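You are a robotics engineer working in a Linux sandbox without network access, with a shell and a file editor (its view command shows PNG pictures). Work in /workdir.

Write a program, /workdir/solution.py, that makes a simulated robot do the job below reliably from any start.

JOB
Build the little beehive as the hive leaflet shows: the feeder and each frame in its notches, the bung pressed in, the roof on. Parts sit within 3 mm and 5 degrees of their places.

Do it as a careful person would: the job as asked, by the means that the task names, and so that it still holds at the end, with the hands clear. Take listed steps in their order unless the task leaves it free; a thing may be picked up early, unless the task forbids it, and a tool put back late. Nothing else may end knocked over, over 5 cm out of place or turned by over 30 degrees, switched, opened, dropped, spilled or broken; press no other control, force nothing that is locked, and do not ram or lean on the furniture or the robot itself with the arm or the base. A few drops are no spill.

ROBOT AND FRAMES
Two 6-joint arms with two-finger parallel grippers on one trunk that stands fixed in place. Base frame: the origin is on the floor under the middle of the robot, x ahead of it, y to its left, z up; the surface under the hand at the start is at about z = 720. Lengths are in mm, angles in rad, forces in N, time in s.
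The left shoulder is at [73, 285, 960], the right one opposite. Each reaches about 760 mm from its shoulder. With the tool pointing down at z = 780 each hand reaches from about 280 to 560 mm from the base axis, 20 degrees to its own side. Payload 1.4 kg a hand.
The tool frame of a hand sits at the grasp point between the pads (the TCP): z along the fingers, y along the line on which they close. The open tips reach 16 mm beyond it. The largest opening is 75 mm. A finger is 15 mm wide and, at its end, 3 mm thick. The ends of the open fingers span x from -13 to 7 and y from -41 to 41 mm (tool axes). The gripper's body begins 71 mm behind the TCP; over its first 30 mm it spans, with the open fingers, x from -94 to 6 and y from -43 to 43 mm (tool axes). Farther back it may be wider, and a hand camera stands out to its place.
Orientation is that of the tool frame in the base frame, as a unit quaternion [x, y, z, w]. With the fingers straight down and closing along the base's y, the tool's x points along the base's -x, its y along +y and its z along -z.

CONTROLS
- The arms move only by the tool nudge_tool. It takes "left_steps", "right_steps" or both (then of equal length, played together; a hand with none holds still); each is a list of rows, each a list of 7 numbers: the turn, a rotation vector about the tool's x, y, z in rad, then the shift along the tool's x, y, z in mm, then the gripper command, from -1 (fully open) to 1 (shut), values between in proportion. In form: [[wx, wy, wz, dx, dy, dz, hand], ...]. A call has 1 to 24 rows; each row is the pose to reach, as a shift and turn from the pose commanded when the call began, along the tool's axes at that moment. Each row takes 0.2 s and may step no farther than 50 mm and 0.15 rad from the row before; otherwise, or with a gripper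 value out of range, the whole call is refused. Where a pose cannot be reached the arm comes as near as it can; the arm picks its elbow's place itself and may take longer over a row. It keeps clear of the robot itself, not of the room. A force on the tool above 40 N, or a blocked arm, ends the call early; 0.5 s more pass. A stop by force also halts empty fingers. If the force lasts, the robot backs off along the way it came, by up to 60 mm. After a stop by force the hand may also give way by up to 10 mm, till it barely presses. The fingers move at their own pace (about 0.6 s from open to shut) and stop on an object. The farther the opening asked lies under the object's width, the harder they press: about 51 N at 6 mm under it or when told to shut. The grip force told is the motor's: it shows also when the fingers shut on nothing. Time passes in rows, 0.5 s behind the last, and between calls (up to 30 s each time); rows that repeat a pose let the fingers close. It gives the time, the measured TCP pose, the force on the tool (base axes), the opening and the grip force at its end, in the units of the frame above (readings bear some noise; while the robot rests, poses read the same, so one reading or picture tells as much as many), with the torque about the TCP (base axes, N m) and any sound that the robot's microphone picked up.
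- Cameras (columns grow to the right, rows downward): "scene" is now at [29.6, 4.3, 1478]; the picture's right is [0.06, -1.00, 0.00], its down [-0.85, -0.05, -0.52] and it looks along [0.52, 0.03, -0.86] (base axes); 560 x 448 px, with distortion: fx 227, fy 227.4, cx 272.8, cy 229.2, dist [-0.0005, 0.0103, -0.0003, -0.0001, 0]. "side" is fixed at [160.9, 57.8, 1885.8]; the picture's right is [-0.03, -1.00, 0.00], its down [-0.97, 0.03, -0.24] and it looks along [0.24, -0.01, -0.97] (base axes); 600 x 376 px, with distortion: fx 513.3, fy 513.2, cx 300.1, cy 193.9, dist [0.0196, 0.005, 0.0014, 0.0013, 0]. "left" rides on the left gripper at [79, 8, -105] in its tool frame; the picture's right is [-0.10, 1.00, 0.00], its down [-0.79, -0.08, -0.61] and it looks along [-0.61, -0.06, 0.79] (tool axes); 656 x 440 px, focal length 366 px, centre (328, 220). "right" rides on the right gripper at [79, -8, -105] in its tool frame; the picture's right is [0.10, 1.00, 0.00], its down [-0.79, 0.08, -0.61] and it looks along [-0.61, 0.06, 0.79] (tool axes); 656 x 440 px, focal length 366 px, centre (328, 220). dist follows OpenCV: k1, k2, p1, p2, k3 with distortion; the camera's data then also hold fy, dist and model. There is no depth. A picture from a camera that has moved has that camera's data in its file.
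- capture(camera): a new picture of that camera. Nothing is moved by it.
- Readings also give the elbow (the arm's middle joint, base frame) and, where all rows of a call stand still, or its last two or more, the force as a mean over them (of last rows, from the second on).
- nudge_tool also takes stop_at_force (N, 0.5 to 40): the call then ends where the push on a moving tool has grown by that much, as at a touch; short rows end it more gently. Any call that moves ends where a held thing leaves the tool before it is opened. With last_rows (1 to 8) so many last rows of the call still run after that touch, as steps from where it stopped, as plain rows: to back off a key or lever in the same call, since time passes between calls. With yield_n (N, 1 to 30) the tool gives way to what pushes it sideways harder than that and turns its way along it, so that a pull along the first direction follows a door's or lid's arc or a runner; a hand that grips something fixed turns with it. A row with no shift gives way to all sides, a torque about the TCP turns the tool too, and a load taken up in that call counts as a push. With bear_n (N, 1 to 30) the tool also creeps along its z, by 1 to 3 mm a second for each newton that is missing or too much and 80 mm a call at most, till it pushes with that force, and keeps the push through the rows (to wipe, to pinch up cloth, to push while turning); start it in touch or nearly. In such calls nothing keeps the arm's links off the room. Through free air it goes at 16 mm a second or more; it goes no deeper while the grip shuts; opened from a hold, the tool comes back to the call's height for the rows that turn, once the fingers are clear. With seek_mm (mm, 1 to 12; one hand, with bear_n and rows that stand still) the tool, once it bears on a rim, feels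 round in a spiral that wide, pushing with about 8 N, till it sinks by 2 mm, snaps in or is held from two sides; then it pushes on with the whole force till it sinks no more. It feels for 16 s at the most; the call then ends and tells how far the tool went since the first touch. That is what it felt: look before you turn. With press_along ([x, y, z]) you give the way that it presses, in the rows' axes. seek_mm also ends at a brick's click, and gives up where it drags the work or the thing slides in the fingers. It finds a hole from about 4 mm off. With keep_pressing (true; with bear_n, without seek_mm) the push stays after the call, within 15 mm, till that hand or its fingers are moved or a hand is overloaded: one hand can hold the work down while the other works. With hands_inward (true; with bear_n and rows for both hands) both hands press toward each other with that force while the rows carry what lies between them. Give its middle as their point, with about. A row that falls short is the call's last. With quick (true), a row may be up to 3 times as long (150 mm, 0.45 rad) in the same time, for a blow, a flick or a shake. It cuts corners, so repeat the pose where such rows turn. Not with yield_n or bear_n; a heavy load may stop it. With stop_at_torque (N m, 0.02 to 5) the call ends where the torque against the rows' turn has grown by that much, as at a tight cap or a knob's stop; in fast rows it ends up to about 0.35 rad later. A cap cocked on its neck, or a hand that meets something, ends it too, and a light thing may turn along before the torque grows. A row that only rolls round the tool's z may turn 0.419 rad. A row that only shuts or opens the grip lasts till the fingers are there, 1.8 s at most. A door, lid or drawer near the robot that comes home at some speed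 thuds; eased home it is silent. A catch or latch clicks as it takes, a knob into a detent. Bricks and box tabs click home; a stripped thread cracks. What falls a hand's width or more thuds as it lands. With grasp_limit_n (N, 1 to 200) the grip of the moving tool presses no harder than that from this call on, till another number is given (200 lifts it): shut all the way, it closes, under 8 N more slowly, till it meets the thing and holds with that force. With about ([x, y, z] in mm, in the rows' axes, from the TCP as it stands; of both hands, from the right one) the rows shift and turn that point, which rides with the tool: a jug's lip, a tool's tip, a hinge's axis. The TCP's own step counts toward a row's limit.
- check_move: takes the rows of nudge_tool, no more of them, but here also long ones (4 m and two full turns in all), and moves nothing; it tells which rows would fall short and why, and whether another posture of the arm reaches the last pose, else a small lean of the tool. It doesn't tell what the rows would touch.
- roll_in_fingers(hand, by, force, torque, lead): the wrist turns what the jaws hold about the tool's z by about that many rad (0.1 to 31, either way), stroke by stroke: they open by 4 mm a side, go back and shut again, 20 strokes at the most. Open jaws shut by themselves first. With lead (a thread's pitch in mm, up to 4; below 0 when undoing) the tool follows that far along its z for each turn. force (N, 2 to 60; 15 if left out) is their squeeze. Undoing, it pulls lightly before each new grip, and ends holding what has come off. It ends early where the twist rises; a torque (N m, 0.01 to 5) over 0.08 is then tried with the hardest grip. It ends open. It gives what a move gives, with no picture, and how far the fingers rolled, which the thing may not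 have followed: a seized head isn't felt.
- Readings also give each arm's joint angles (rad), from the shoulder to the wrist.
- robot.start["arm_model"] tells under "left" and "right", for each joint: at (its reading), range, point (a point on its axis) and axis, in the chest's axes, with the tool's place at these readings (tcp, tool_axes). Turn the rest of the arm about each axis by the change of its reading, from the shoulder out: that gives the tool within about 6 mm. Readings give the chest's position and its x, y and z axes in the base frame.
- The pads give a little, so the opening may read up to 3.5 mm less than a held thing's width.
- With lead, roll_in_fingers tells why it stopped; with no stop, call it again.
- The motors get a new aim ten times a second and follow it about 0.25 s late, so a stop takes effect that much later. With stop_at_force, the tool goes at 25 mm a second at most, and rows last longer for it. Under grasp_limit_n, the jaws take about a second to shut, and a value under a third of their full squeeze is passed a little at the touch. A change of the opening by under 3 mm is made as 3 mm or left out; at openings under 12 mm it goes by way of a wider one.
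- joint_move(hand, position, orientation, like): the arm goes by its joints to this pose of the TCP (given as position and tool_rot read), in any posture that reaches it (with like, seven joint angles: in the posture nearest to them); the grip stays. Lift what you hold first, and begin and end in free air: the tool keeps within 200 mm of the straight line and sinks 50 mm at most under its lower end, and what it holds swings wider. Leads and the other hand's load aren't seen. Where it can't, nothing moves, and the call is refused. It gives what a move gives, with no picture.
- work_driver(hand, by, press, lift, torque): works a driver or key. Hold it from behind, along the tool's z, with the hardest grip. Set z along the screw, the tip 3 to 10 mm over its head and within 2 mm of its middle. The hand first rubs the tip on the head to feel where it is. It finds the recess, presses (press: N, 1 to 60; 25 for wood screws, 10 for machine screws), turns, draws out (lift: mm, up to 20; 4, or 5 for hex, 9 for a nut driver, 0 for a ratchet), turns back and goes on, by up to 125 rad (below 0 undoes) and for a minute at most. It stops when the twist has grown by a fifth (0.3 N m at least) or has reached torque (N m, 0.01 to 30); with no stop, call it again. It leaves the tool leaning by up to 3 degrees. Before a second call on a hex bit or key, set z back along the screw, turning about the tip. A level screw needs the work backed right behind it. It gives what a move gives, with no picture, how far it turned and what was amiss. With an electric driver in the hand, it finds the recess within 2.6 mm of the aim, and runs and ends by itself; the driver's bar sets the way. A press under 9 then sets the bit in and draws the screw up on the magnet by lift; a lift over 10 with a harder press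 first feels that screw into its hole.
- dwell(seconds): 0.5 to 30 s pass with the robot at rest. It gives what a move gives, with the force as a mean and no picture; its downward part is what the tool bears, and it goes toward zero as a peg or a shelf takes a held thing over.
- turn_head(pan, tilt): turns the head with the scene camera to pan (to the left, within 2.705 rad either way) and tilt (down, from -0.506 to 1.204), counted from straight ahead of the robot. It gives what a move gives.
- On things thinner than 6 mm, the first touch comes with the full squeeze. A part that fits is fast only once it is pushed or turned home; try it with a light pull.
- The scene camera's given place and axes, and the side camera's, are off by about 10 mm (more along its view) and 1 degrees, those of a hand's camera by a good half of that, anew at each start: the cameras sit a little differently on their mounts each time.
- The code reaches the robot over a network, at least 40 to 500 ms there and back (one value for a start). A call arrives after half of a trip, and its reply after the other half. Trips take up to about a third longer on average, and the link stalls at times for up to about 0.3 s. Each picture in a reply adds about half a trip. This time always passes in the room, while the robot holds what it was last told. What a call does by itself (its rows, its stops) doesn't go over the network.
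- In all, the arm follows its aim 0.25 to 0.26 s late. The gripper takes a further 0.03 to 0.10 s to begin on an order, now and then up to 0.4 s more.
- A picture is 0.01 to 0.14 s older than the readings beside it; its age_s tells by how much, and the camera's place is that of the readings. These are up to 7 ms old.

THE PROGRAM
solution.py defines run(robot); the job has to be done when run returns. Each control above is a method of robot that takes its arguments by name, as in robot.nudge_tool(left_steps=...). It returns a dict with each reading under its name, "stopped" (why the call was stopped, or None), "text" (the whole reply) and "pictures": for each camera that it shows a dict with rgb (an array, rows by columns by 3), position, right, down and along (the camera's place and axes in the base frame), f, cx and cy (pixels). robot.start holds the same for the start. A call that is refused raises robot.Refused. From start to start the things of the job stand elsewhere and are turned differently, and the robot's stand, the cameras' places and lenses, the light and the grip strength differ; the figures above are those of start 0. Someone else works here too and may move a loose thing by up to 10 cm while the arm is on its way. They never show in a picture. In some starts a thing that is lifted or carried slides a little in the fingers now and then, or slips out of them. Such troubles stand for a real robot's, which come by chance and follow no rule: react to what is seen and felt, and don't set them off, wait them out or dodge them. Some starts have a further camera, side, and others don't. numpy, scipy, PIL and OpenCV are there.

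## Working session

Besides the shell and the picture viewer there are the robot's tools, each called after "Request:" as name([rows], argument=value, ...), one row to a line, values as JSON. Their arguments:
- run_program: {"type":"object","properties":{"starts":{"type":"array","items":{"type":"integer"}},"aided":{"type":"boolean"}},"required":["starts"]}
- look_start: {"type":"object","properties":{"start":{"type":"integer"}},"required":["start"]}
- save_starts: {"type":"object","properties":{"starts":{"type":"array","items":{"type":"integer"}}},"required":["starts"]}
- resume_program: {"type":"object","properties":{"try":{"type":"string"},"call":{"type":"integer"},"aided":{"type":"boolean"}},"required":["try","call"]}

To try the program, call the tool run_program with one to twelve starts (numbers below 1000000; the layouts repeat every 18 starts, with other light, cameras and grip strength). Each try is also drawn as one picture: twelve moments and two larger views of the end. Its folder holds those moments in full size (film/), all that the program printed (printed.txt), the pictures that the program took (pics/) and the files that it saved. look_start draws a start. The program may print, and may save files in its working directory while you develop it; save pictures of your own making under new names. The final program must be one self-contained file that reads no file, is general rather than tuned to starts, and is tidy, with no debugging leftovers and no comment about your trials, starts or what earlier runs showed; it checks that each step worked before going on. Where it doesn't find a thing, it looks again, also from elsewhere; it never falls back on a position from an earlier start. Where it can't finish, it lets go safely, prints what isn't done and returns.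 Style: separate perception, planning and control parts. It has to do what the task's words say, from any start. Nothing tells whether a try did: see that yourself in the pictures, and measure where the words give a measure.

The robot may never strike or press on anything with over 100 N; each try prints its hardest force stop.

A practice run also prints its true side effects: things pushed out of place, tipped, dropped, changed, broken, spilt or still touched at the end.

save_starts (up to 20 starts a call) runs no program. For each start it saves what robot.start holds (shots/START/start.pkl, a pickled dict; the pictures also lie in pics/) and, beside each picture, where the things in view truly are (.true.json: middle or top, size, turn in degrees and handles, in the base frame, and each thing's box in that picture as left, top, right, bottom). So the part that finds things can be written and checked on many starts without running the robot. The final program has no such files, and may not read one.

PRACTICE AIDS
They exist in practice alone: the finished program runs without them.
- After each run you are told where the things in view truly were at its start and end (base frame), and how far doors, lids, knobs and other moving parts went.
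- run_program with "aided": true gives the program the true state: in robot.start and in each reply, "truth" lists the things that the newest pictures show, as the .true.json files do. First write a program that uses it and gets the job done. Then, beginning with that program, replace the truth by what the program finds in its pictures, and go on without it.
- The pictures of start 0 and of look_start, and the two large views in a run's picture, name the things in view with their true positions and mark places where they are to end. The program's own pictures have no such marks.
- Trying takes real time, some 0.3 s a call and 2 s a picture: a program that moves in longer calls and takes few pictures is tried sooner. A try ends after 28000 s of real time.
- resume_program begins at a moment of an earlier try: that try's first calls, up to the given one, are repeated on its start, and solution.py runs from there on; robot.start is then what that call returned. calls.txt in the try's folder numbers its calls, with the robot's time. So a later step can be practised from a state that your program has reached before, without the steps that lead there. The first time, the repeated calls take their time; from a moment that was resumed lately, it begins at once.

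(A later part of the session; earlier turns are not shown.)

```bash
cd /workdir/src; cat i_views.py j_arms.py k_eyes.py
```

```text
# ======================================================================================
# Planning III: where to look from
# ======================================================================================

FIELD, FIELD_CELL = np.array([0.84, 0.54]), 0.04


@functools.lru_cache(maxsize=None)
def free_field(hand):
    """Map of the directions in which a hand's camera sees past its open fingers."""
    slopes = np.dstack(np.meshgrid(*[np.arange(-half, half, FIELD_CELL) for half in FIELD], indexing="ij"))
    rays = np.dstack([slopes + FIELD_CELL / 2, np.ones(slopes.shape[:2])])
    mount = CAMERA_MOUNT[hand]
    hidden = gripper_body(round(OPEN_WIDTH)).hides(apply(mount, 400 * rays.reshape(-1, 3)), mount[:3, 3], grow=3.0)
    return np.pad(~hidden.reshape(slopes.shape[:2]), 1)


def in_field(hand, cameras, points):
    """Which points lie in the free part of the picture, for one camera pose or many."""
    seen, field = apply(inverse(cameras), points), free_field(hand)
    cells = np.clip((seen[..., :2] / np.maximum(seen[..., 2:], 1) + FIELD) / FIELD_CELL + 1, 0, np.subtract(field.shape, 1))
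    return field[cells[..., 0].astype(int), cells[..., 1].astype(int)]


def unblocked(world, hand, eye, points, subjects=()):
    """Which points neither the other arm nor any thing but the subjects hides from the eye."""
    hidden = np.zeros(len(points), bool)
    for body, T in scenery(world, subjects) + arm_bodies(world, OTHER[hand]):
        hidden |= body.hides(apply(inverse(T), points), apply(inverse(T), eye), start=2.5)
    return ~hidden


class Wish:
    """What a picture is to show: points with weights, seen from about so far and along about this direction,
    though not along the earlier ones. The subjects are the parts that the points lie on; the arm is to avoid
    some bodies beside those that are there now."""

    def __init__(self, points, distance, direction, subjects=(), earlier=(), weights=None, avoid=()):
        self.points, self.distance, self.direction = points, distance, unit(np.array(direction, float))
        self.subjects, self.earlier, self.avoid = subjects, earlier, list(avoid)
        self.weights = np.full(len(points), 1 / len(points)) if weights is None else weights / weights.sum()
        self.middle = self.weights @ points

    @classmethod
    def of(cls, world, name, distance, direction, earlier=()):
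        skin = part_of(name).skin
        return cls(apply(world.pose(name), skin[::1 + len(skin) // 60]), distance, direction, [name], earlier)


def viewpoint(world, hand, wish):
    """The posture whose picture suits the wish best; None if there is none."""
    space, mount = Space.now(world, hand), world.value[hand, "mount"]
    arms = Space(world, hand, arm_bodies(world, OTHER[hand]) + wish.avoid)
    angles = np.array(list(itertools.product(range(-135, 136, 15), range(20, -71, -10), (0, -25, 25, -50, 50))))
    turns = np.tile(np.eye(4), (len(angles), 1, 1))
    turns[:, :3, :3] = Rotation.from_euler("ZYX", angles, degrees=True).as_matrix()
    aims = list(itertools.product((1.0, 1.25, 1.55), (-0.3, -0.12)))
    tools = np.concatenate([pose(wish.middle) @ turns @ DOWN @ pose(-apply(mount, unit([0, slope, 1]) * wish.distance * k))
                            for k, slope in aims])
    farther = np.repeat([k for k, _ in aims], len(turns))
    q, margin = space.solve(tools)
    cameras, farther, q, margin = (a[margin > 0.08] for a in (tools @ mount, farther, q, margin))
    rays = unit(wish.middle - cameras[:, :3, 3])
    framed = in_field(hand, cameras, wish.points)
    cost = (4 * (1 - rays @ wish.direction) + 1.5 * (farther - 1) + 2 * np.maximum(0.3 - margin, 0)
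            + 0.15 * q[:, 4] ** 2 + 0.1 * q[:, 5] ** 2 + 0.0003 * travel(q, world.posture(hand))
            + 5 * (~framed @ wish.weights))
    for other in wish.earlier:
        cost += 1.5 * np.exp((rays @ other - 1) / 0.06)
    order, best = np.argsort(cost)[:1200], (np.inf, None)
    for batch in np.array_split(order, 1 + len(order) // 40):
        if not len(batch) or cost[batch[0]] > best[0] - 0.3:
            break
        free = (space.clearance(q[batch], world.width[hand]) > 26) & (arms.clearance(q[batch], OPEN_WIDTH, 55.0) > 50)
        for k in batch[free][:4]:
            hidden = framed[k] & ~unblocked(world, hand, cameras[k, :3, 3], wish.points, wish.subjects)
            best = min(best, (cost[k] + 4 * (hidden @ wish.weights), q[k]), key=lambda option: option[0])
    return best[1]
# ======================================================================================
# Control I: moving the arms and the fingers
# ======================================================================================

MOST_ROWS = 24
EMPTY = 4.0  # fingers that shut to less than this hold nothing


class Mishap(Exception):
    """Something did not go as planned; the step is taken up anew from what is then seen."""


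class Astray(Mishap):
    """The hive is not where it was believed to be."""


class Adrift(Mishap):
    """It is not known how a held part lies in the fingers."""


def grip_command(width):
    return float(np.clip(1 - 2 * width / OPEN_WIDTH, -1, 1))


class Arms:
    """Sends the arms to true poses. The commands lead the soft joints by what load and friction take away."""

    def __init__(self, robot, world):
        self.robot, self.world = robot, world
        self.grip, self.snapped = {hand: -1.0 for hand in SIDE}, False
        self._take(robot.start)
        self.aim = {hand: self._aim_at(hand, world.reading[hand]) for hand in SIDE}

    def _take(self, reply):
        self.reply = reply
        self.snapped |= any(sound in reply["text"].partition("heard:")[2] for sound in ("snap", "click"))
        for hand in SIDE:
            told = pose(reply[f"{hand}_position"], Rotation.from_quat(reply[f"{hand}_tool_rot"]).as_matrix())
            self.world.told[hand] = told
            self.world.read(hand, told)
            self.world.width[hand] = float(reply[f"{hand}_width"])

    def _aim_at(self, hand, reading):
        """The pose to command so that the joints come to read so."""
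        command = np.clip(reading - sag(reading, *self.world.load[hand]), JOINT_LOW, JOINT_HIGH)
        return link_poses(shoulder(hand), command)[-1]

    def _nudge(self, hand, aims):
        """One call through these aims; gives why it stopped early, or None."""
        twists = [to_twist(inverse(self.aim[hand]) @ aim) for aim in aims]
        rows = [[*map(float, v[3:]), *map(float, v[:3]), self.grip[hand]] for v in twists]
        try:
            self._take(self.robot.nudge_tool(**{f"{hand}_steps": rows}))
        except self.robot.Refused as refusal:
            raise Mishap(f"a move of the {hand} arm was refused: {refusal}")
        self.aim[hand] = aims[-1]
        return self.reply["stopped"]

    def _play(self, hand, aims, step):
        """Passes through finely spaced aims, `step` mm a row."""
        while len(aims):
            rows, last, k = [], self.aim[hand], 0
            while k < len(aims) and len(rows) < MOST_ROWS:
                ahead = [max(mm / step, degrees / min(7.5, 0.22 * step)) for mm, degrees in
                         (gap(last, aim) for aim in aims[k:k + 40])]
                if ahead[0] > 1:
                    last = blend(last, aims[k], 0.95 / ahead[0])
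                else:
                    k += next((n for n, size in enumerate(ahead) if size > 1), len(ahead))
                    last = aims[k - 1]
                rows.append(last)
            aims = aims[k:]
            stopped = self._nudge(hand, rows)
            if stopped:
                return stopped
        return None

    def _follow(self, hand, postures, step, touching=False):
        """Passes through true postures. In free air, where the arm comes to rest also corrects its next commands."""
        readings = [self.world.reading[hand]] + [self.world.reading_for(hand, q) for q in postures]
        drag = np.clip(readings[-1] - readings[-3:][0], -FRICTION, FRICTION)
        stopped = self._play(hand, [self._aim_at(hand, reading + drag) for reading in readings[1:]], step)
        if stopped:
            self.world.bear(hand, max(self.world.load[hand][0], 0.0))
        if stopped or not touching:
            felt = self._aim_at(hand, self.world.reading[hand] + drag)
            self.aim[hand] = blend(self.aim[hand], felt, 0.5 if gap(self.aim[hand], felt)[0] < 5 else 1.0)
        if stopped:
            raise Mishap(f"the {hand} arm was {stopped}")

    def go(self, hand, posture, opening=None):
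        """Goes to a posture by a free route; the fingers may change their opening on the way."""
        space = Space.now(self.world, hand)
        route = space.route(self.world.posture(hand), posture, max(self.world.width[hand], opening or 0))
        if route is None or space.clearance(posture[None], opening or self.world.width[hand])[0] < -3:
            raise Mishap(f"no free route for the {hand} arm")
        for number, (a, b) in enumerate(zip(route, route[1:]), 2):
            if opening and number == len(route):
                self.grip[hand] = grip_command(opening)
            self._follow(hand, space.sweep(a, b, 8.0)[1:], 30.0 if space.load else 42.0)
            if gap(self.world.pose(hand), space.tool(b))[0] > 25:
                raise Mishap(f"the {hand} arm fell short on its route")

    def line(self, hand, tool, step=20.0, touching=False, weight=None):
        """Goes straight to a tool pose. With a weight (kg), the hand first takes so much of its part's weight;
        less than none presses the part down."""
        start = self.world.pose(hand)
        if weight is not None:
            self.world.bear(hand, weight)
        shares = np.linspace(0, 1, 2 + int(max(gap(start, tool)) / 5))[weight is None:]
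        postures = joint_angles(self.world.value[hand, "base"], np.array([blend(start, tool, share) for share in shares]))
        self._follow(hand, postures, step, touching)

    def glide(self, hand, tools):
        """Draws the fingertips slowly through tool poses, and on by as much as friction has kept them behind."""
        base = self.world.value[hand, "base"]
        self._follow(hand, joint_angles(base, np.array(tools)), 8.0, touching=True)
        lag = apply(tools[-1], FINGERTIP) - apply(self.world.pose(hand), FINGERTIP)
        self._follow(hand, joint_angles(base, shift(*np.clip(lag[:2], -25, 25)) @ tools[-1])[None], 8.0, touching=True)

    def bear(self, hand, weight):
        self.line(hand, self.world.pose(hand), step=12.0, touching=True, weight=weight)

    def push(self, hand, weight):
        """Presses down with so much weight (kg) for a moment, unless the robot ends the push before."""
        world, posture, load = self.world, self.world.posture(hand), self.world.load[hand]

        def aim(share):
            world.bear(hand, -share * weight)
            return self._aim_at(hand, world.reading_for(hand, posture))

        mm, degrees = gap(self.aim[hand], aim(1.0))
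        rising = [aim(share) for share in np.linspace(0, 1, 2 + int(max(mm / 40, degrees / 7)))[1:]]
        world.load[hand] = load
        if self._nudge(hand, [*rising, rising[-1], *rising[::-1], self.aim[hand]]):
            self.aim[hand] = world.told[hand]

    def stray(self, hand, tool, back, points):
        """How far points that ride with the tool lie from their places at a tool pose: across `back`, and along it."""
        error = apply(self.world.pose(hand), points) - apply(tool, points)
        along = error @ back
        return np.linalg.norm(error - np.outer(along, back), axis=1).max(), along.mean()

    def line_up(self, hand, tool, back, points, tolerance, tries=4):
        """Goes to a tool pose in free air, over and over till the points lie in line with their places."""
        for _ in range(tries):
            across, along = self.stray(hand, tool, back, points)
            if across < tolerance and abs(along) < 2.5:
                break
            self.line(hand, tool)
            if gap(self.world.pose(hand), tool)[0] > 12:
                raise Mishap(f"something holds the {hand} hand back")

    def park(self, hand, others=()):
        posture = parking(self.world, hand, others)
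        if travel(self.world.posture(hand), posture) > 40:
            self.go(hand, posture)

    def make_way(self, hand, tools):
        """Parks an arm if it is in the way of these poses of the other hand."""
        space = Space(self.world, OTHER[hand], arm_bodies(self.world, hand))
        others = space.solve(tools)[0]
        if space.clearance(others, OPEN_WIDTH, 60.0).min() < 55:
            self.park(hand, others)

    def fingers(self, hand, width):
        """Sets the opening; 0 shuts the fingers on what lies between them."""
        self.grip[hand] = grip_command(width)
        self._nudge(hand, [self.aim[hand]] * 3)
        for _ in range(3):
            before = self.world.width[hand]
            if abs(before - width) < 2.0 or width == 0 and self.reply[f"{hand}_grasp_force"] > 25:
                break
            self._nudge(hand, [self.aim[hand]])
            if abs(self.world.width[hand] - before) < 0.4:
                break
# ======================================================================================
# Perception IV: pictures from the hand cameras, and what they tell of known parts
# ======================================================================================

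FAIR_FIT, GOOD_FIT, SURE_FIT = 0.55, 0.7, 0.78
LANDMARKS = ("floor", "box", "roof", "stock", "rack")


def arm_doubt(hand):
    """The doubt that what was learnt of an arm is wrong."""
    return [((hand, key), 0.3 * ARM_ERRORS[key]) for key in ("offset", "base")]


class Eyes:
    def __init__(self, robot, world):
        self.robot, self.world = robot, world
        self.told_shifts = {hand: [] for hand in SIDE}

    def shoot(self, hand):
        """Takes a picture. Its camera's told place gives a steadier reading of the arm than the last move did."""
        picture = Picture(self.robot.capture(camera=hand)["pictures"][hand])
        tool, shifts = picture.told_pose @ inverse(CAMERA_MOUNT[hand]), self.told_shifts[hand]
        shifts.append(to_twist(inverse(tool) @ self.world.told[hand]))
        self.world.read(hand, tool @ from_twist(np.median(shifts, 0)))
        picture.lens = self.world.value[hand, "lens"].copy()
        return picture

    def see_fingers(self, hand, picture):
        """Learns how the camera sits on its hand."""
        match = fit_body(picture, finger_outline(round(self.world.width[hand], 1)), *self.world.in_camera(hand, hand))
        if match.score > 0.65:
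            self.world.take_match(hand, hand, match, picture.lens)

    def see(self, hand, picture, name, need=FAIR_FIT, doubts=()):
        """Fits a part where it is believed to be; tells if it is there, or None where too little of it shows.

        While it fits poorly, ever greater doubts are tried; one that brings a clearly better fit is kept."""
        world, body = self.world, part_of(name).body
        screens = View(world, hand, picture).screens(name)
        best, needed = fit_body(picture, body, *world.in_camera(hand, name), screens), ()
        if best.count < 20:
            return None
        for doubt in doubts:
            if best.score < SURE_FIT:
                match = fit_body(picture, body, *world.in_camera(hand, name, doubt), screens)
                if match.count > 0.6 * best.count and match.score - 6 / match.count > max(best.score, need) + 0.04:
                    best, needed = match, doubt
        if best.score > need:
            for key, covariance in needed:
                world.doubt(key, covariance)
            world.take_match(hand, name, best, picture.lens)
        return bool(best.score > need)

    def see_held(self, hand, picture, name):
        """Fits a held part, which may have slid between the pads or swung about them."""
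        grip = inverse(self.world.value[name])
        little, *more = ([(name, doubt_about(grip, (mm, 0.2 * mm, mm), (0.15 * degrees, degrees, 0.15 * degrees)))]
                         for mm, degrees in ((1, 1.5), (4, 6), (10, 20)))
        self.world.doubt(*little[0])
        if self.world.holder[name] != hand:
            more.insert(1, more[0] + arm_doubt(hand))
        return self.see(hand, picture, name, 0.5, more)

    def see_base(self, hand, picture, name):
        """Fits a part of the hive; the crown lies loose on the box, and the floor on the table."""
        loose = name if name == "crown" else "floor"
        self.world.doubt(loose, spread((0.3, 0.3, 0), (0, 0, 0.1)))
        return self.see(hand, picture, name, FAIR_FIT, [[(loose, spread((4, 4, 0), (0, 0, 1.5)))] + arm_doubt(hand)])

    def see_landmark(self, hand, picture, but=()):
        """Pins the camera's pose down by the large resting part that shows best."""
        view, world = View(self.world, hand, picture), self.world
        sizes = {name: len(Outline(picture, part_of(name).body, view.back @ world.pose(name), view.screens(name)))
                 for name in LANDMARKS if name in world.holder and name not in but and world.holder[name] not in SIDE}
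        for name in sorted(sizes, key=sizes.get, reverse=True)[:2]:
            if sizes[name] > 80 and self.see(hand, picture, name, 0.62, [arm_doubt(hand)] * (sizes[name] > 200)):
                break

    def spot(self, hand, picture, name, zone, need, without=()):
        """Finds a large, level part in one picture, however little is known of the camera's pose."""
        world, known = self.world, name in self.world.holder
        rest = shift(z=world.pose(name)[2, 3] if known else TABLE if name == "floor" else BOARD)
        rests = [shift(z=error) @ rest for error in (15, 0, -15, -30, -45)]
        sightings = search([View(world, hand, picture, without)], name, rests, *zone)
        sightings = [s for s in sightings if not known or gap(s.T, world.pose(name))[1] < 45]
        if not sightings or sightings[0].rating < need:
            return False
        best = sightings[0]
        if not picture.inside(picture.project(apply(best.match.T, part_of(name).body.corners))).mean() > 0.8:
            return False
        if not known:
            level = shift(*best.T[:2, 3]) @ turn("z", yaw_of(best.T)) @ rest
            world.put(name, level, spread((60, 60, 0.3), (0.1, 0.1, 10)))
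        elif without:
            world.doubt(world.root(name), spread((60, 60, 0), (0, 0, 15)))
        world.take_match(hand, name, best.match, picture.lens)
        return True
```

```bash
cd /workdir/src; cat m_hands.py n_job.py
```

```text
# ======================================================================================
# Control III: taking, passing on and fitting parts
# ======================================================================================

FINGERTIPS = np.array([(x, y, 15.0) for x in (-10, 5) for y in (-15, 15)])
BLOCKED = 4.5  # mm that a hand stays behind its goal when something is in its way
TOUCH = 0.15  # kg with which a part is held against its seat
PUSHES = (2.2, 2.7, 3.2, 3.7, 4.2)  # kg with which a tight part is pressed home
# Where a part is aimed, beside its place, after it has been blocked so many times.
DODGES = [shift(x, y) for x, y in ((0, 0), (0, 0), (-1.5, 0), (1.5, 0), (0, 1.5), (0, -1.5), (-2.5, 0), (2.5, 0))]


class Handler:
    def __init__(self, world, arms, eyes, scout):
        self.world, self.arms, self.eyes, self.scout = world, arms, eyes, scout
        self.failed_grasps, self.refusals = collections.defaultdict(list), collections.Counter()

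    def go_to(self, hand, tool, opening=None):
        posture, margin = Space.now(self.world, hand).solve(tool)
        if margin < -0.05:
            raise Mishap(f"the {hand} arm cannot reach its goal")
        self.arms.go(hand, posture, opening)

    def tool_for(self, name, T):
        """The pose of the hand that brings its part to T."""
        return T @ inverse(self.world.value[name])

    def back_off(self, hand):
        self.arms.line(hand, self.world.pose(hand) @ shift(z=-APPROACH))

    # ---- taking

    def confirm(self, hand, name):
        """Looks at a part once more before it is taken; tells if it still lies where it was believed to."""
        world, before = self.world, self.world.pose(name)
        picture = self.eyes.shoot(hand)
        self.eyes.see_landmark(hand, picture, [name])
        if world.holder[name] in SIDE:
            if not self.eyes.see_held(hand, picture, name):
                raise Mishap(f"the {name} is not seen in the other hand")
            return True
        world.doubt(name, doubt_about(part_of(name).body.middle, 1.5, 1.0))
        if not self.eyes.see(hand, picture, name, GOOD_FIT, [[(name, lying_doubt(part_of(name), before, 6, 5))]]):
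            views, zone = [View(world, hand, picture)], around(middle_of(world, name), 130)
            sightings = search(views, name, lying_poses(world, name), *zone, [before])
            if not sightings or sightings[0].rating < 0.5 or offset_of(name, sightings[0].T, before) > 6:
                self.scout.lose(name)
                self.scout.believe(name, sightings)
                self.scout.settle(name, hand, views, zone, sightings)
                return False
            self.eyes.see(hand, picture, name, 0.45)
        return offset_of(name, world.pose(name), before) < 12

    def take(self, hand, name, grasp):
        """Grips a part; tells if it did, or if the part was found elsewhere and a new plan is needed."""
        world, arms, giver = self.world, self.arms, self.world.holder[name]
        self.go_to(hand, world.pose(name) @ grasp.coming @ shift(z=-APPROACH), grasp.opening)
        if abs(world.width[hand] - grasp.opening) > 2.5:
            arms.fingers(hand, grasp.opening)
        if not self.confirm(hand, name):
            return False
        self.failed_grasps[name].append((hand, grasp))
        tool = world.pose(name) @ grasp.coming
        back = -tool[:3, 2]
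        arms.line_up(hand, tool @ shift(z=-min(grasp.depth + 4, APPROACH - 6)), back, FINGERTIPS, 2.0)
        for left in np.arange(0, grasp.depth - 5, 16)[::-1]:
            arms.line(hand, tool @ shift(z=-left), step=7.0, touching=True)
            if arms.stray(hand, tool, back, FINGERTIPS)[1] > left + BLOCKED + 1:
                self.back_off(hand)
                raise Mishap(f"the {hand} fingers met something on their way to the {name}")
        arms.line_up(hand, tool, back, FINGERTIPS, 2.0, tries=2)
        arms.fingers(hand, 0)
        if grasp.askew:
            world.put(name, world.pose(name) @ turn("z", grasp.askew), doubt_about(grasp.T, 6, 3))
        if not -4.5 < world.width[hand] - grasp.width < 3.5:
            arms.fingers(hand, grasp.opening)
            self.back_off(hand)
            world.doubt(name, doubt_about(grasp.T, 5, 5))
            raise Mishap(f"the {hand} fingers did not close on the {name} as they should")
        self.failed_grasps[name].pop()
        if giver in SIDE:
            arms.bear(giver, 0.0)
        else:
            self.scout.last_rest[name] = world.pose(name)
        world.hand_to(name, hand, doubt_about(grasp.T, (0.7, 4, 0.7), (4, 1.5, 4)))
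        world.take_fact(hand, name, inverse(grasp.T), doubt_about(grasp.T, (20, 0.7, 20), (1, 20, 1)))
        if giver in SIDE:
            arms.bear(hand, part_of(name).mass)
            arms.fingers(giver, min(world.width[giver] + 20, OPEN_WIDTH))
            self.back_off(giver)
        return True

    def check_load(self, hand, base=None):
        """Feels and looks how the held part lies in the fingers now, and where its base is; tells which was seen."""
        name = self.world.held(hand)
        if self.world.width[hand] < EMPTY:
            raise Mishap(f"the {name} has slipped out of the {hand} hand")
        picture = self.eyes.shoot(hand)
        return base and self.eyes.see_base(hand, picture, base), self.eyes.see_held(hand, picture, name)

    def lift(self, hand, rise):
        """Takes the held part's weight and moves it by `rise`, out from among the things round it."""
        mass = part_of(self.world.held(hand)).mass
        self.arms.line(hand, pose(rise) @ self.world.pose(hand), step=14.0, weight=mass)
        self.check_load(hand)

    def get_clear(self, hand):
        """Lets a hand bear just the weight of its part, and lifts that part if it is on its way into its seat.
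        A hand that should hold nothing lets go of what it has caught."""
        name = self.world.held(hand)
        if name:
            beside, above, _ = misfit(self.world, name)
            rise = max(SEATS[name].hover[2, 3] - above, 0) * (beside < 25)
            self.arms.line(hand, shift(z=rise) @ self.world.pose(hand), step=14.0, weight=part_of(name).mass)
        else:
            self.world.bear(hand, 0.0)
            if self.arms.grip[hand] == 1 and self.world.width[hand] > EMPTY:
                self.arms.fingers(hand, min(self.world.width[hand] + 15, OPEN_WIDTH))

    # ---- letting go

    def release(self, hand, opening, holder, doubt):
        world = self.world
        self.arms.bear(hand, 0.0)
        world.hand_to(world.held(hand), holder, doubt)
        self.arms.fingers(hand, opening)
        world.strain(hand, False)
        self.back_off(hand)

    def set_down(self, hand, grasp, stop):
        """Puts the held part down on the way, to be taken anew."""
        name = self.world.held(hand)
        self.go_to(hand, self.tool_for(name, stop.clear))
        self.check_load(hand)
        self.arms.line(hand, self.tool_for(name, shift(z=8) @ stop.T))
        self.arms.line(hand, self.tool_for(name, shift(z=-2) @ stop.T), step=5.0, touching=True)
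        self.arms.bear(hand, -TOUCH)
        self.release(hand, grasp.opening, None, doubt_about(part_of(name).body.middle, 2, 2))

    # ---- working with the shut fingertips

    def hover(self, hand, name, poke):
        """Shuts the fingers in free air, and brings them over a part's top."""
        tool = pose(top_of(self.world, name)) @ poke
        if Space.now(self.world, hand).clearance(self.world.posture(hand)[None], 0)[0] < 8:
            self.arms.park(hand)
        self.arms.fingers(hand, 0)
        if self.world.width[hand] > EMPTY:
            raise Mishap(f"something is between the {hand} fingers")
        self.arms.make_way(OTHER[hand], np.array([tool, shift(z=POKE_HEIGHT) @ tool]))
        self.go_to(hand, shift(z=POKE_HEIGHT) @ tool)

    def touch(self, hand, name, poke, weight):
        """Sets the shut fingertips down on a part's top, with so much weight (kg); gives the pose aimed at."""
        tool = pose(top_of(self.world, name)) @ poke
        self.arms.line_up(hand, shift(z=9) @ tool, UP, FINGERTIP[None], 1.5)
        self.arms.line(hand, shift(z=-2) @ tool, step=6.0, touching=True)
        self.arms.bear(hand, -weight)
        return tool

    def rise(self, hand):
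        self.arms.bear(hand, 0.0)
        self.arms.line(hand, shift(z=POKE_HEIGHT) @ self.world.pose(hand))

    def drag(self, name):
        """Draws a part that no grasp reaches into the open, where it is looked for anew."""
        world, plan = self.world, plan_drag(self.world, name)
        if plan is None:
            self.scout.lose(name)
            raise Mishap(f"the {name} is out of reach")
        hand, poke, shifts = plan
        self.hover(hand, name, poke)
        if self.confirm(hand, name):
            tool = self.touch(hand, name, poke, 0.4 + 2 * part_of(name).mass)
            self.arms.glide(hand, [pose(offset) @ tool for offset in shifts])
            world.put(name, pose(shifts[-1]) @ world.pose(name), spread(10, 10))
            self.scout.last_rest[name] = world.pose(name)
            self.rise(hand)
            self.scout.lose(name)

    def press_in(self, name):
        """Presses a part that lies in its seat home, ever harder; tells if it was heard to snap in."""
        plan = plan_poke(self.world, name)
        if plan is None:
            raise Mishap(f"no hand can press on the {name}")
        hand, poke = plan
        self.hover(hand, name, poke)
        for weight in PUSHES:
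            picture = self.eyes.shoot(hand)
            self.eyes.see_base(hand, picture, SEATS[name].base)
            if self.eyes.see(hand, picture, name, 0.5) is False:
                self.scout.lose(name, fallen=True)
                raise Mishap(f"the {name} is not seen in its place")
            self.touch(hand, name, poke, 2 * TOUCH)
            self.arms.push(hand, weight)
            self.rise(hand)
            if self.arms.snapped:
                return True
        return False

    # ---- fitting

    def post_watcher(self, hand, name, tools):
        """Sets the free hand's camera where it sees the held part and its seat together; tells if it could."""
        world, seat, watcher = self.world, SEATS[name], OTHER[hand]
        body, place = part_of(name).body, world.pose(seat.base) @ seat.place
        corners = itertools.product(*np.c_[body.low, body.high][:2], (seat.watched - 25, seat.watched + 40))
        postures = Space(world, hand, ()).solve(np.array(tools))[0]
        wish = Wish(apply(place, np.array(list(corners))), 150 + body.radius, (0.7, 0.5 * SIDE[hand], -0.6),
                    world.pile("floor") + [name], avoid=[body for q in postures for body in arm_bodies(world, hand, q)])
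        try:
            self.scout.place_camera(watcher, wish)
        except Mishap:
            return False
        return True

    def look_at_seat(self, hand, watched):
        name = self.world.held(hand)
        base = SEATS[name].base
        seen = [self.check_load(hand, base)]
        if watched:
            picture = self.eyes.shoot(OTHER[hand])
            seen.append((self.eyes.see_base(OTHER[hand], picture, base), self.eyes.see_held(OTHER[hand], picture, name)))
        base_seen, part_seen = zip(*seen)
        if False in base_seen and not any(base_seen):
            raise Astray(f"the {base} is not where it was")
        if False in part_seen and not any(part_seen):
            raise Adrift(f"the {name} is not seen in the {hand} hand")

    def feel_way_in(self, hand, tools, points):
        """Moves through tool poses that may bring a touch; tells if nothing blocked the way."""
        for tool in tools:
            self.arms.line(hand, tool, step=6.0, touching=True)
            if self.arms.stray(hand, tool, UP, points)[1] > BLOCKED + 2 * (tool is tools[-1]):
                return False
        return True

    def install(self, hand, grasp, stop):
        """Brings the held part into its place and lets it go there."""
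        world, arms, name = self.world, self.arms, self.world.held(hand)
        seat, part = SEATS[name], part_of(name)
        facing = inverse(world.pose(seat.base) @ seat.place) @ stop.T

        def tool(offset):
            return self.tool_for(name, world.pose(seat.base) @ seat.place @ offset @ facing)

        def corners():
            return apply(world.value[name], part.body.corners)

        self.go_to(hand, tool(seat.hover))
        watched = self.post_watcher(hand, name, [tool(pose()), tool(pose()) @ shift(z=-APPROACH - 15), tool(seat.hover)])
        self.look_at_seat(hand, watched)
        arms.line_up(hand, tool(seat.hover), UP, corners(), 1.8 if seat.lead_in else 3.5)
        if not self.feel_way_in(hand, [tool(offset) for offset in seat.lead_in], corners()):
            raise Mishap(f"the {name} met something on its way into the {seat.base}")
        blocks = 0
        for attempt in range(len(DODGES)):
            entry, *steps = [DODGES[blocks] @ offset for offset in (seat.entry, *seat.steps[:-1])] + seat.steps[-1:]
            world.strain(hand, False)
            arms.line(hand, tool(entry), step=14.0, weight=part.mass)
            self.look_at_seat(hand, watched)
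            arms.line_up(hand, tool(entry), UP, corners(), seat.play)
            if not self.feel_way_in(hand, [tool(step) for step in steps], corners()):
                blocks += 1
                continue
            arms.bear(hand, -TOUCH)
            world.strain(hand, True)
            self.look_at_seat(hand, watched)
            if is_seated(world, name, (0.12 * attempt - 0.4 * seat.limits[0], part.body.radius / 50 - 0.6, 0)):
                self.release(hand, grasp.opening, seat.base, doubt_about(part.body.middle, 1.2, 1.0))
                return
        self.refusals[name] += 1
        raise (Mishap if self.refusals[name] % 2 else Adrift)(f"the {name} did not go into its place")
# ======================================================================================
# The job
# ======================================================================================

MOST_MISHAPS, MOST_STEPS = 6, 24


class Builder:
    def __init__(self, robot):
        self.world = World()
        self.arms, self.eyes = Arms(robot, self.world), Eyes(robot, self.world)
        self.scout = Scout(self.world, self.arms, self.eyes)
        self.handler = Handler(self.world, self.arms, self.eyes, self.scout)

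    def advance(self, name):
        """Does the next thing that a part needs, from where it is now; tells if it is then fitted."""
        world, seat = self.world, SEATS[name]
        if seat.proud and self.arms.snapped:
            return True
        if name not in world.holder:
            self.scout.find(name)
        if world.holder[name] not in SIDE and is_seated(world, name, 2.0):
            world.hand_to(name, seat.base, spread(0.2, 0.1))
            if self.inspect(name) and (not seat.proud or self.handler.press_in(name)):
                return True
        legs = plan_legs(world, name, self.handler.failed_grasps[name])
        if legs:
            self.carry(name, legs)
        elif world.holder[name] in SIDE:
            raise Adrift(f"the {name} cannot be brought to its place as it is held")
        else:
            self.handler.drag(name)
        return False

    def carry(self, name, legs):
        """Does the first thing on a part's way: takes it, passes it on, sets it down or puts it in its place."""
        world, handler = self.world, self.handler
        hand, grasp, start, end = legs[0]
        tools = np.array([start.T, end.T, end.clear]) @ grasp.T
        self.arms.make_way(OTHER[hand], np.vstack([tools, tools @ shift(z=-APPROACH)]))
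        if world.holder[name] != hand:
            if handler.take(hand, name, grasp):
                handler.lift(hand, start.clear[:3, 3] - start.T[:3, 3])
        elif len(legs) == 1:
            handler.install(hand, grasp, end)
        elif end.in_air:
            handler.go_to(hand, end.T @ grasp.T)
            handler.check_load(hand)
            if handler.take(legs[1].hand, name, legs[1].grasp):
                handler.check_load(legs[1].hand)
        else:
            handler.set_down(hand, grasp, end)

    def inspect(self, name):
        """Tells if a part is seen to sit in its place; in doubt, it is looked at from further places."""
        world, middle = self.world, middle_of(self.world, name)

        def look(hand):
            picture = self.eyes.shoot(hand)
            self.eyes.see_base(hand, picture, SEATS[name].base)
            return self.eyes.see(hand, picture, name, doubts=[[(name, doubt_about(part_of(name).body.middle, 4, 4))]])

        away = {hand: np.linalg.norm(world.pose(hand)[:3, 3] - middle) for hand in SIDE}
        seen, hand = [look(hand) for hand in SIDE if away[hand] < 300], min(SIDE, key=away.get)
        for lean in (0.5, -0.5):
            if not any(seen) or not is_seated(world, name, -0.5):
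                direction = (1, lean, -0.6 if name in ("box", "slide", "crown", "roof") else -2)
                self.scout.place_camera(hand, Wish.of(world, name, 170 + part_of(name).body.radius, direction))
                seen.append(look(hand))
        if not any(seen):
            self.scout.lose(name, fallen=True)
            raise Mishap(f"the {name} is not seen in its place")
        return is_seated(world, name)

    def put_away(self, hand):
        """Lays the held part down gently."""
        leg = plan_put_away(self.world, self.world.held(hand))
        if leg is None:
            raise Mishap(f"there is no room to lay the {self.world.held(hand)} down")
        self.arms.park(OTHER[hand])
        self.handler.set_down(hand, leg.grasp, leg.end)

    def recover(self, mishap):
        """Brings the beliefs in line with what went wrong, and the arms into free air."""
        world = self.world
        for hand in SIDE:
            world.strain(hand, False)
            if world.held(hand):
                self.arms.fingers(hand, 0)
                if world.width[hand] < EMPTY:
                    self.scout.lose(world.held(hand), fallen=True)
            self.handler.get_clear(hand)
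        free, busy = sorted(SIDE, key=lambda hand: bool(world.held(hand)))
        self.arms.park(free)
        if isinstance(mishap, Astray) or not world.held(busy):
            self.arms.park(busy)
        if isinstance(mishap, Astray):
            self.scout.find_hive(free)
        elif isinstance(mishap, Adrift) and world.held(busy):
            name = world.held(busy)
            self.put_away(busy)
            self.scout.lose(name)

    def keep_at(self, step):
        """Repeats a step till it tells that it is done, and recovers from its mishaps; tells if it got done."""
        mishaps, pending = 0, None
        for _ in range(MOST_STEPS):
            try:
                if pending:
                    self.recover(pending)
                pending = None
                if step():
                    return True
            except Mishap as mishap:
                print(f"Trouble: {mishap}.")
                mishaps, pending = mishaps + 1, mishap
                if mishaps == MOST_MISHAPS:
                    break
        return False

    def fit(self, name):
        """Does one step of the leaflet; tells if it got done. A part that was pressed on may have shifted."""
        self.arms.snapped, seat = False, SEATS[name]
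        return self.keep_at(lambda: self.advance(name)) and (not seat.proud or self.fit(seat.base))

    def build(self):
        """Goes through the leaflet; gives the parts that were not fitted."""
        left = list(SEATS)
        if self.keep_at(self.scout.survey):
            while left and self.fit(left[0]):
                left.pop(0)
        return left

    def withdraw(self):
        """Lays down whatever is still held, and takes the hands clear."""
        for hand in SIDE:
            if self.world.held(hand):
                self.put_away(hand)
        for hand in SIDE:
            self.arms.park(hand)
        return True


def run(robot):
    builder = Builder(robot)
    left = builder.build()
    if not builder.keep_at(builder.withdraw):
        print("The hands could not be taken clear.")
    print("Not fitted: " + ", ".join(left) + "." if left else "The hive is built.")
```

```bash
cd /workdir/src; cat l_scout.py e_world.py
```

```text
# ======================================================================================
# Control II: taking the cameras round to find the parts
# ======================================================================================

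# Corners of each hand's side of the table, from the middle of the hive's floor.
ZONES = {"left": ((-230, 190), (220, 520)), "right": ((-250, -610), (190, -70))}
HOMES = {"crown": "right", "feeder": "right", "slide": "right", "bung": "right", "box": "left", "roof": "left"}
# Heights on the parts at which another part may come to lie.
TOPS = {"floor": (DECK,), "box": (BOX_HEIGHT,), "rack": (RACK_LEDGE + 10,), "crown": (CROWN_THICKNESS, CROWN_HEIGHT), "roof": (46,)}


def middle_of(world, name):
    return apply(world.pose(name), part_of(name).body.middle)


def around(point, reach):
    return point[:2] - reach, point[:2] + reach


def grid(low, high, z, step=35.0):
    xs, ys = (np.linspace(low[k], high[k], 2 + int((high[k] - low[k]) / step)) for k in (0, 1))
    return np.array([(x, y, z) for x in xs for y in ys])


def lying_poses(world, name, fallen_at=None):
    """The ways a part may lie: on the table or a board, and after a fall also on the things round that place."""
    levels = {BOARD} if name == "stock" else {TABLE, BOARD}
    for other in world.holder if fallen_at is not None else ():
        body, T = part_of(other).body, world.pose(other)
        if other != name and body.distance(apply(inverse(T), np.array([[*fallen_at[:2], T[2, 3]]])), 99.0)[0] < 80:
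            levels |= {8 * round((T[2, 3] + z) / 8) for z in TOPS.get(other.split()[0], ())}
    return [shift(z=z) @ rest for rest in part_of(name).rests for z in sorted(levels)]


def stands_out(sightings, lead):
    """Whether the best sighting fits well, and better by so much than any other guess."""
    rivals = [s.weight for s in sightings if s.differs(sightings[0])]
    return bool(sightings) and sightings[0].rating > 0.58 and sightings[0].weight > max(rivals + [0]) + max(lead, 3)


class Scout:
    def __init__(self, world, arms, eyes):
        self.world, self.arms, self.eyes = world, arms, eyes
        self.last_seen, self.last_rest, self.fallen = {}, {}, {}

    def place_camera(self, hand, wish):
        posture = viewpoint(self.world, hand, wish)
        if posture is None:
            raise Mishap(f"the {hand} camera has no place to look from")
        self.arms.go(hand, posture, None if self.world.held(hand) else OPEN_WIDTH)

    def view_of(self, hand, wish):
        self.place_camera(hand, wish)
        picture = self.eyes.shoot(hand)
        self.eyes.see_landmark(hand, picture, wish.subjects)
        return View(self.world, hand, picture)

    def zone(self, hand):
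        return [self.world.pose("floor")[:2, 3] + corner for corner in ZONES[hand]]

    def anchor(self, hand):
        """Finds the hive's floor, and learns from it how the hand and its camera truly stand."""
        world, known = self.world, "floor" in self.world.holder
        for k, guess in enumerate(((480, 20), (590, 0), (390, 20), (480, -60), (590, 70), (500, 120), (500, -120))):
            middle = world.pose("floor")[:2, 3] - (20, 0) if known else np.array(guess)
            points = grid(middle - (130, 170), middle + (130, 170), TABLE + DECK)
            self.place_camera(hand, Wish(points, 400, (0.45 + 0.1 * k, -0.2 * SIDE[hand], -1), ["floor"]))
            picture = self.eyes.shoot(hand)
            self.eyes.see_fingers(hand, picture)
            zone = around(middle, 90) if known else ((300, -200), (720, 200))
            if self.eyes.spot(hand, picture, "floor", zone, 0.76 - 0.035 * k):
                return
        raise Mishap("the hive's floor is not to be seen")

    def find_hive(self, hand):
        """Finds the hive anew, by the uppermost of its large parts."""
        world, pile = self.world, self.world.pile("floor")
        top = [name for name in ("floor", "box", "crown") if name in pile][-1]
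        middle = middle_of(world, top)
        for lean in (0.0, 0.4, -0.4):
            self.place_camera(hand, Wish(grid(*around(middle, 160), middle[2]), 420, (0.5, lean, -1), pile))
            picture = self.eyes.shoot(hand)
            self.eyes.see_landmark(hand, picture, pile)
            if self.eyes.spot(hand, picture, top, around(middle, 130), 0.58, pile):
                return
        raise Mishap("the hive is not to be seen")

    def open_table(self, zone):
        """Points just over the table, where a part could lie."""
        points = grid(*zone, BOARD + 8)
        return points[distances(points, scenery(self.world), 5.0) > 0]

    def next_view(self, hand, zone, views):
        """A view of that stretch of the zone which the views so far have shown least."""
        points = self.open_table(zone)
        shown = np.reshape([view.shows(points) & (np.linalg.norm(points - view.eye, axis=1) < 600) for view in views],
                           (len(views), len(points)))
        weights = np.exp(-((points[:, None] - points) ** 2).sum(2) / (2 * 120.0 ** 2)) * 0.15 ** shown.sum(0)
        k = weights.sum(1).argmax()
        earlier = [unit(points[k] - view.eye) for view, showed in zip(views, shown[:, k]) if showed]
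        slant = np.clip((points[k, 0] - 250) / 500, 0.1, 0.7)
        return self.view_of(hand, Wish(points, 370, (slant, 0, -1), (), earlier, np.sqrt(weights[k]) * weights[k] ** 0.3))

    def tour(self, hand, views, share):
        """Adds views of a hand's side of the table till they show so much of it."""
        zone, views = self.zone(hand), list(views)
        points = self.open_table(zone)
        while len(views) < 2 or len(views) < 5 and np.any([view.shows(points) for view in views], 0).mean() < share:
            views.append(self.next_view(hand, zone, views))
        return views

    def sight(self, name, views, zone, guesses=()):
        rests = lying_poses(self.world, name, self.fallen.get(name))
        return self.believe(name, search(views, name, rests, *zone, guesses))

    def believe(self, name, sightings):
        """Believes the best of a part's sightings, if it is any good; gives them all."""
        self.world.forget(name)
        if sightings and sightings[0].rating > 0.5:
            best = sightings[0]
            doubt = best.covariance + doubt_about(part_of(name).body.middle, 2.5, 0.8)
            self.world.put(name, inverse(self.world.pose("floor")) @ best.T, doubt, on="floor")
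        return sightings

    def settle(self, name, hand, views, zone, sightings):
        """Looks from ever new places till one sighting of a part stands out; tells if one does."""
        world, views, sights = self.world, list(views), []
        for _ in range(7):
            if stands_out(sightings, 15 - 4 * len(sights)):
                return True
            if name in world.holder and len(sights) < (4 if sightings[0].rating > 0.58 else 1):
                views.append(self.view_of(hand, Wish.of(world, name, 170 + part_of(name).body.radius, (1, 0, -1), sights)))
                sights.append(unit(middle_of(world, name) - views[-1].eye))
            else:
                zone, sights = self.zone(hand), []
                views.append(self.next_view(hand, zone, views))
            sightings = self.sight(name, views[-7:], zone, [s.T for s in sightings[:3]])
        world.forget(name)
        return False

    def lose(self, name, fallen=False):
        self.last_seen[name] = middle_of(self.world, name)
        self.fallen[name] = self.last_seen[name] if fallen else None
        self.world.forget(name)

    def find(self, name):
        """Looks for a part round where it was last seen, then all over the table."""
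        home = HOMES.get(name, "right")
        places = [(hand, self.zone(hand)) for hand in (home, OTHER[home])]
        if name in self.last_seen:
            point = self.last_seen[name]
            places.insert(0, ("left" if point[1] > 0 else "right", around(point, 140)))
        seat = SEATS[name]
        guesses = [self.last_rest[name]] if name in self.last_rest else []
        guesses += [self.world.pose(seat.base) @ seat.place] if self.fallen.get(name) is not None else []
        for hand, zone in places:
            self.arms.park(OTHER[hand])
            views = [self.next_view(hand, zone, [])]
            views.append(self.next_view(hand, zone, views))
            if self.settle(name, hand, views, zone, self.sight(name, views, zone, guesses)):
                return
        raise Mishap(f"the {name} is not to be seen")

    def find_rack(self):
        """Finds the rack with its frames; gives the views of that side of the table."""
        world, zone = self.world, self.zone("right")
        middle = world.pose("floor")[:2, 3] + (-100, -300)
        points = np.vstack([grid(middle - (100, 160), middle + (100, 160), z, 50) for z in (BOARD, BOARD + 85)])
        for lean in (0.0, 0.4, -0.4):
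            picture = self.view_of("right", Wish(points, 370, (0.6, lean, -0.8))).picture
            if self.eyes.spot("right", picture, "stock", zone, FAIR_FIT):
                break
        views = self.tour("right", [View(world, "right", picture)], 0.93)
        sightings = self.sight("stock", views, zone, [world.pose("stock")] if "stock" in world.holder else [])
        if not self.settle("stock", "right", views, zone, sightings):
            raise Mishap("the rack of frames is not to be seen")
        world.put("rack", pose(), spread(0.3, 0.05), on="stock")
        world.forget("stock")
        for name, y in zip(FRAMES, NOTCHES):
            world.put(name, shift(0, y, RACK_LEDGE), spread((1.5, 0.7, 0.3), 0.7), on="rack", holder="rack")
        return views

    def survey(self):
        """Finds the floor, the rack and as many of the parts as show."""
        world = self.world
        for hand in SIDE:
            self.arms.park(hand)
        self.anchor("left")
        self.view_of("left", Wish(apply(world.pose("floor"), PARTS["floor"].body.corners), 300, (0.7, -0.3, -0.7)))
        views = {"left": self.tour("left", [], 0.8)}
        self.arms.park("left")
        self.anchor("right")
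        views["right"] = self.find_rack()
        hung = {"feeder": [world.pose("rack") @ shift(0, NOTCHES[5], RACK_LEDGE)]}
        found = {name: self.sight(name, views[hand], self.zone(hand), hung.get(name, ())) for name, hand in HOMES.items()}
        world.surveyed = True
        for name, hand in HOMES.items():
            if not stands_out(found[name], 15):
                self.arms.park(OTHER[hand])
                self.settle(name, hand, views[hand], self.zone(hand), found[name])
        return True
# ======================================================================================
# Perception II: one Kalman filter over the arms' errors and the places of all parts
# ======================================================================================

SLOP = np.radians(0.12)
FLEX = np.array([0, 0.001, 0.001, 0.008, 0.018, 0.008])
STRAIN = np.diag(np.radians([0.2, 0.2, 0.2, 0.7, 1.0, 0.7]) ** 2)


def spread(mm, degrees):
    """Covariance of a twist; each of the two may be one number or three."""
    return np.diag(np.r_[np.broadcast_to(mm, 3), np.radians(np.broadcast_to(degrees, 3))] ** 2.0)


def doubt_about(centre, mm, degrees):
    """Covariance of a part that may have shifted, and turned about a point or pose given in its own axes."""
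    A = adjoint(centre if centre.ndim == 2 else pose(centre))
    return A @ spread(mm, degrees) @ A.T


ARM_ERRORS = {"offset": np.diag(np.radians([1.5, 1.5, 2, 2, 2, 2]) ** 2),
              "flex": np.diag([0, 0.002, 0.002, 0.009, 0.009, 0.012]) ** 2,
              "slop": np.eye(6) * SLOP ** 2,
              "strain": np.zeros((6, 6)),
              "base": spread(7, 0.7),
              "mount": spread(4.5, 0.7),
              "lens": np.diag([0.003, 2.5, 2.5, 0.008]) ** 2}


def chain(a, b):
    """Product of two poses, each with the Jacobian of its twist."""
    return a[0] @ b[0], adjoint(inverse(b[0])) @ a[1] + b[1]


def seen_from(a, b):
    return chain((inverse(a[0]), -adjoint(a[0]) @ a[1]), b)


class World:
    """What is believed of the arms and parts. A part's pose is kept in the axes of the hand or part that holds it."""

    def __init__(self):
        self.value, self.rows, self.P = {}, {}, np.zeros((0, 0))
        self.holder, self.reading, self.told, self.width = {}, {}, {}, {}
        self.load = {hand: (0.0, FINGERTIP) for hand in SIDE}
        self.surveyed = False
        for hand in SIDE:
            for key, covariance in ARM_ERRORS.items():
                usual = {"base": shoulder(hand), "mount": CAMERA_MOUNT[hand], "flex": FLEX}
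                self._set((hand, key), usual.get(key, np.zeros(len(covariance))), covariance)

    def _set(self, key, value, covariance, J=None):
        """Gives a key a new value: a function of the state so far (J), plus fresh uncertainty."""
        size = len(covariance)
        J = np.zeros((size, len(self.P))) if J is None else J
        if key not in self.rows:
            self.rows[key] = slice(len(self.P), len(self.P) + size)
            self.P, J = np.pad(self.P, (0, size)), np.pad(J, ((0, 0), (0, size)))
        rows, cross = self.rows[key], J @ self.P
        self.P[rows], self.P[:, rows] = cross, cross.T
        self.P[rows, rows] = cross @ J.T + covariance
        self.value[key] = value

    def _own(self, key):
        return self.value[key], np.eye(len(self.P))[self.rows[key]]

    # ---- the arms

    def read(self, hand, tool):
        """Takes in the tool pose that the motors tell."""
        q = joint_angles(shoulder(hand), tool)
        kept = np.exp(-np.sum((q - self.reading.get(hand, q)) ** 2) / 0.6 ** 2)
        slop, J = self._own((hand, "slop"))
        self._set((hand, "slop"), kept * slop, (1 - kept ** 2) * ARM_ERRORS["slop"], kept * J)
        self.reading[hand] = q

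    def strain(self, hand, touching):
        """While a hand presses on something, its joints bend further by an unknown amount."""
        self._set((hand, "strain"), np.zeros(6), STRAIN * touching)

    def held(self, hand):
        return next((name for name, holder in self.holder.items() if holder == hand), None)

    def bear(self, hand, weight):
        """Notes how much weight (kg) bears on a hand: at the middle of its part, or else on its fingertips."""
        name = self.held(hand)
        self.load[hand] = (weight, apply(self.value[name], part_of(name).body.middle) if name else FINGERTIP)

    def _torques(self, hand, q):
        return gravity_torques(link_poses(shoulder(hand), q), *self.load[hand])

    def bias(self, hand, q):
        """How far the true joint angles lie from those read."""
        return (self.value[hand, "offset"] + self.value[hand, "slop"] + self.value[hand, "strain"]
                + self.value[hand, "flex"] * self._torques(hand, q))

    def links(self, hand):
        return link_poses(self.value[hand, "base"], self.posture(hand))

    def tool(self, hand):
        base, J = self._own((hand, "base"))
        links = self.links(hand)
        back = inverse(links[-1])
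        J = adjoint(back @ base) @ J
        turns = np.array([adjoint(back @ link)[:, 3 + axis] for link, axis in zip(links, JOINT_AXES)]).T
        for key in ("offset", "slop", "strain"):
            J[:, self.rows[hand, key]] = turns
        J[:, self.rows[hand, "flex"]] = turns * self._torques(hand, self.reading[hand])
        return links[-1], J

    def camera(self, hand):
        return chain(self.tool(hand), self._own((hand, "mount")))

    def reading_for(self, hand, posture):
        """The joint angles that the motors will tell when the arm truly has this posture."""
        return posture - self.bias(hand, posture - self.value[hand, "offset"])

    # ---- the parts

    def frame(self, name):
        """Pose and Jacobian of a part, or of a hand's tool."""
        if name in SIDE:
            return self.tool(name)
        holder = self.holder[name]
        return chain(self.frame(holder), self._own(name)) if holder else self._own(name)

    def pose(self, name):
        if name in SIDE:
            return self.links(name)[-1]
        return self.pose(self.holder[name]) @ self.value[name] if self.holder[name] else self.value[name]

    def posture(self, hand):
        return self.reading[hand] + self.bias(hand, self.reading[hand])

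    def put(self, name, T, covariance, on=None, holder=None):
        """Believes a part to have the pose T, in the room or relative to another frame."""
        place = (T, np.zeros((6, len(self.P))))
        place = chain(self.frame(on), place) if on else place
        place = seen_from(self.frame(holder), place) if holder else place
        self._set(name, place[0], covariance, place[1])
        self.holder[name] = holder

    def hand_to(self, name, holder, covariance):
        self.put(name, pose(), covariance, on=name, holder=holder)

    def root(self, name):
        """The part at the bottom of the pile that this one belongs to."""
        holder = self.holder[name]
        return name if holder is None or holder in SIDE else self.root(holder)

    def pile(self, name):
        """A part and all that it carries."""
        return [name] + [above for other, holder in self.holder.items() if holder == name for above in self.pile(other)]

    def doubt(self, key, covariance):
        self.P[self.rows[key], self.rows[key]] += covariance

    def forget(self, name):
        self.holder.pop(name, None)

    def relative(self, a, b):
        """Pose of b in a, and its covariance."""
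        T, J = seen_from(self.frame(a), self.frame(b))
        return T, J @ self.P @ J.T

    def in_camera(self, hand, name, doubts=()):
        """Pose of a part in a camera, and its covariance with some further doubts (keys with covariances)."""
        T, J = seen_from(self.camera(hand), self.frame(name))
        more = sum(J[:, self.rows[key]] @ covariance @ J[:, self.rows[key]].T for key, covariance in doubts)
        return T, J @ self.P @ J.T + more + spread(0.2, 0.05)

    # ---- measurements

    def _update(self, measure, information, pull):
        """Iterated update; measure() gives the measurement's offset from the belief, and its Jacobian."""
        prior, step = dict(self.value), np.zeros(len(self.P))
        for _ in range(3):
            offset, H = measure()
            gain = self.P @ H.T @ np.linalg.inv(np.eye(len(H)) + information @ H @ self.P @ H.T)
            step = gain @ (pull + information @ (offset + H @ step))
            for key, value in prior.items():
                change = step[self.rows[key]]
                self.value[key] = value @ from_twist(change) if value.ndim == 2 else value + change
        self.P = self.P - gain @ information @ H @ self.P
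        self.P = (self.P + self.P.T) / 2

    def take_match(self, hand, name, match, lens):
        """Learns from a fit in a picture; the worse it fits, the less it is trusted."""
        def measure():
            T, J = seen_from(self.camera(hand), self.frame(name))
            now, lens_J = self._own((hand, "lens"))
            return np.r_[to_twist(inverse(T) @ match.T), lens - now], np.vstack([J, lens_J])

        noise = np.pad(spread(0.15, 0.05) + match.rivalry, (0, 4))
        soften = np.linalg.inv(np.eye(10) * np.exp(12 * max(0.85 - match.score, 0)) + match.information @ noise)
        self._update(measure, soften @ match.information, soften @ match.pull)

    def take_fact(self, a, b, T, covariance):
        """Learns that b has the pose T in a."""
        def measure():
            now, J = seen_from(self.frame(a), self.frame(b))
            return to_twist(inverse(now) @ T), J

        self._update(measure, np.linalg.inv(covariance), np.zeros(6))
```

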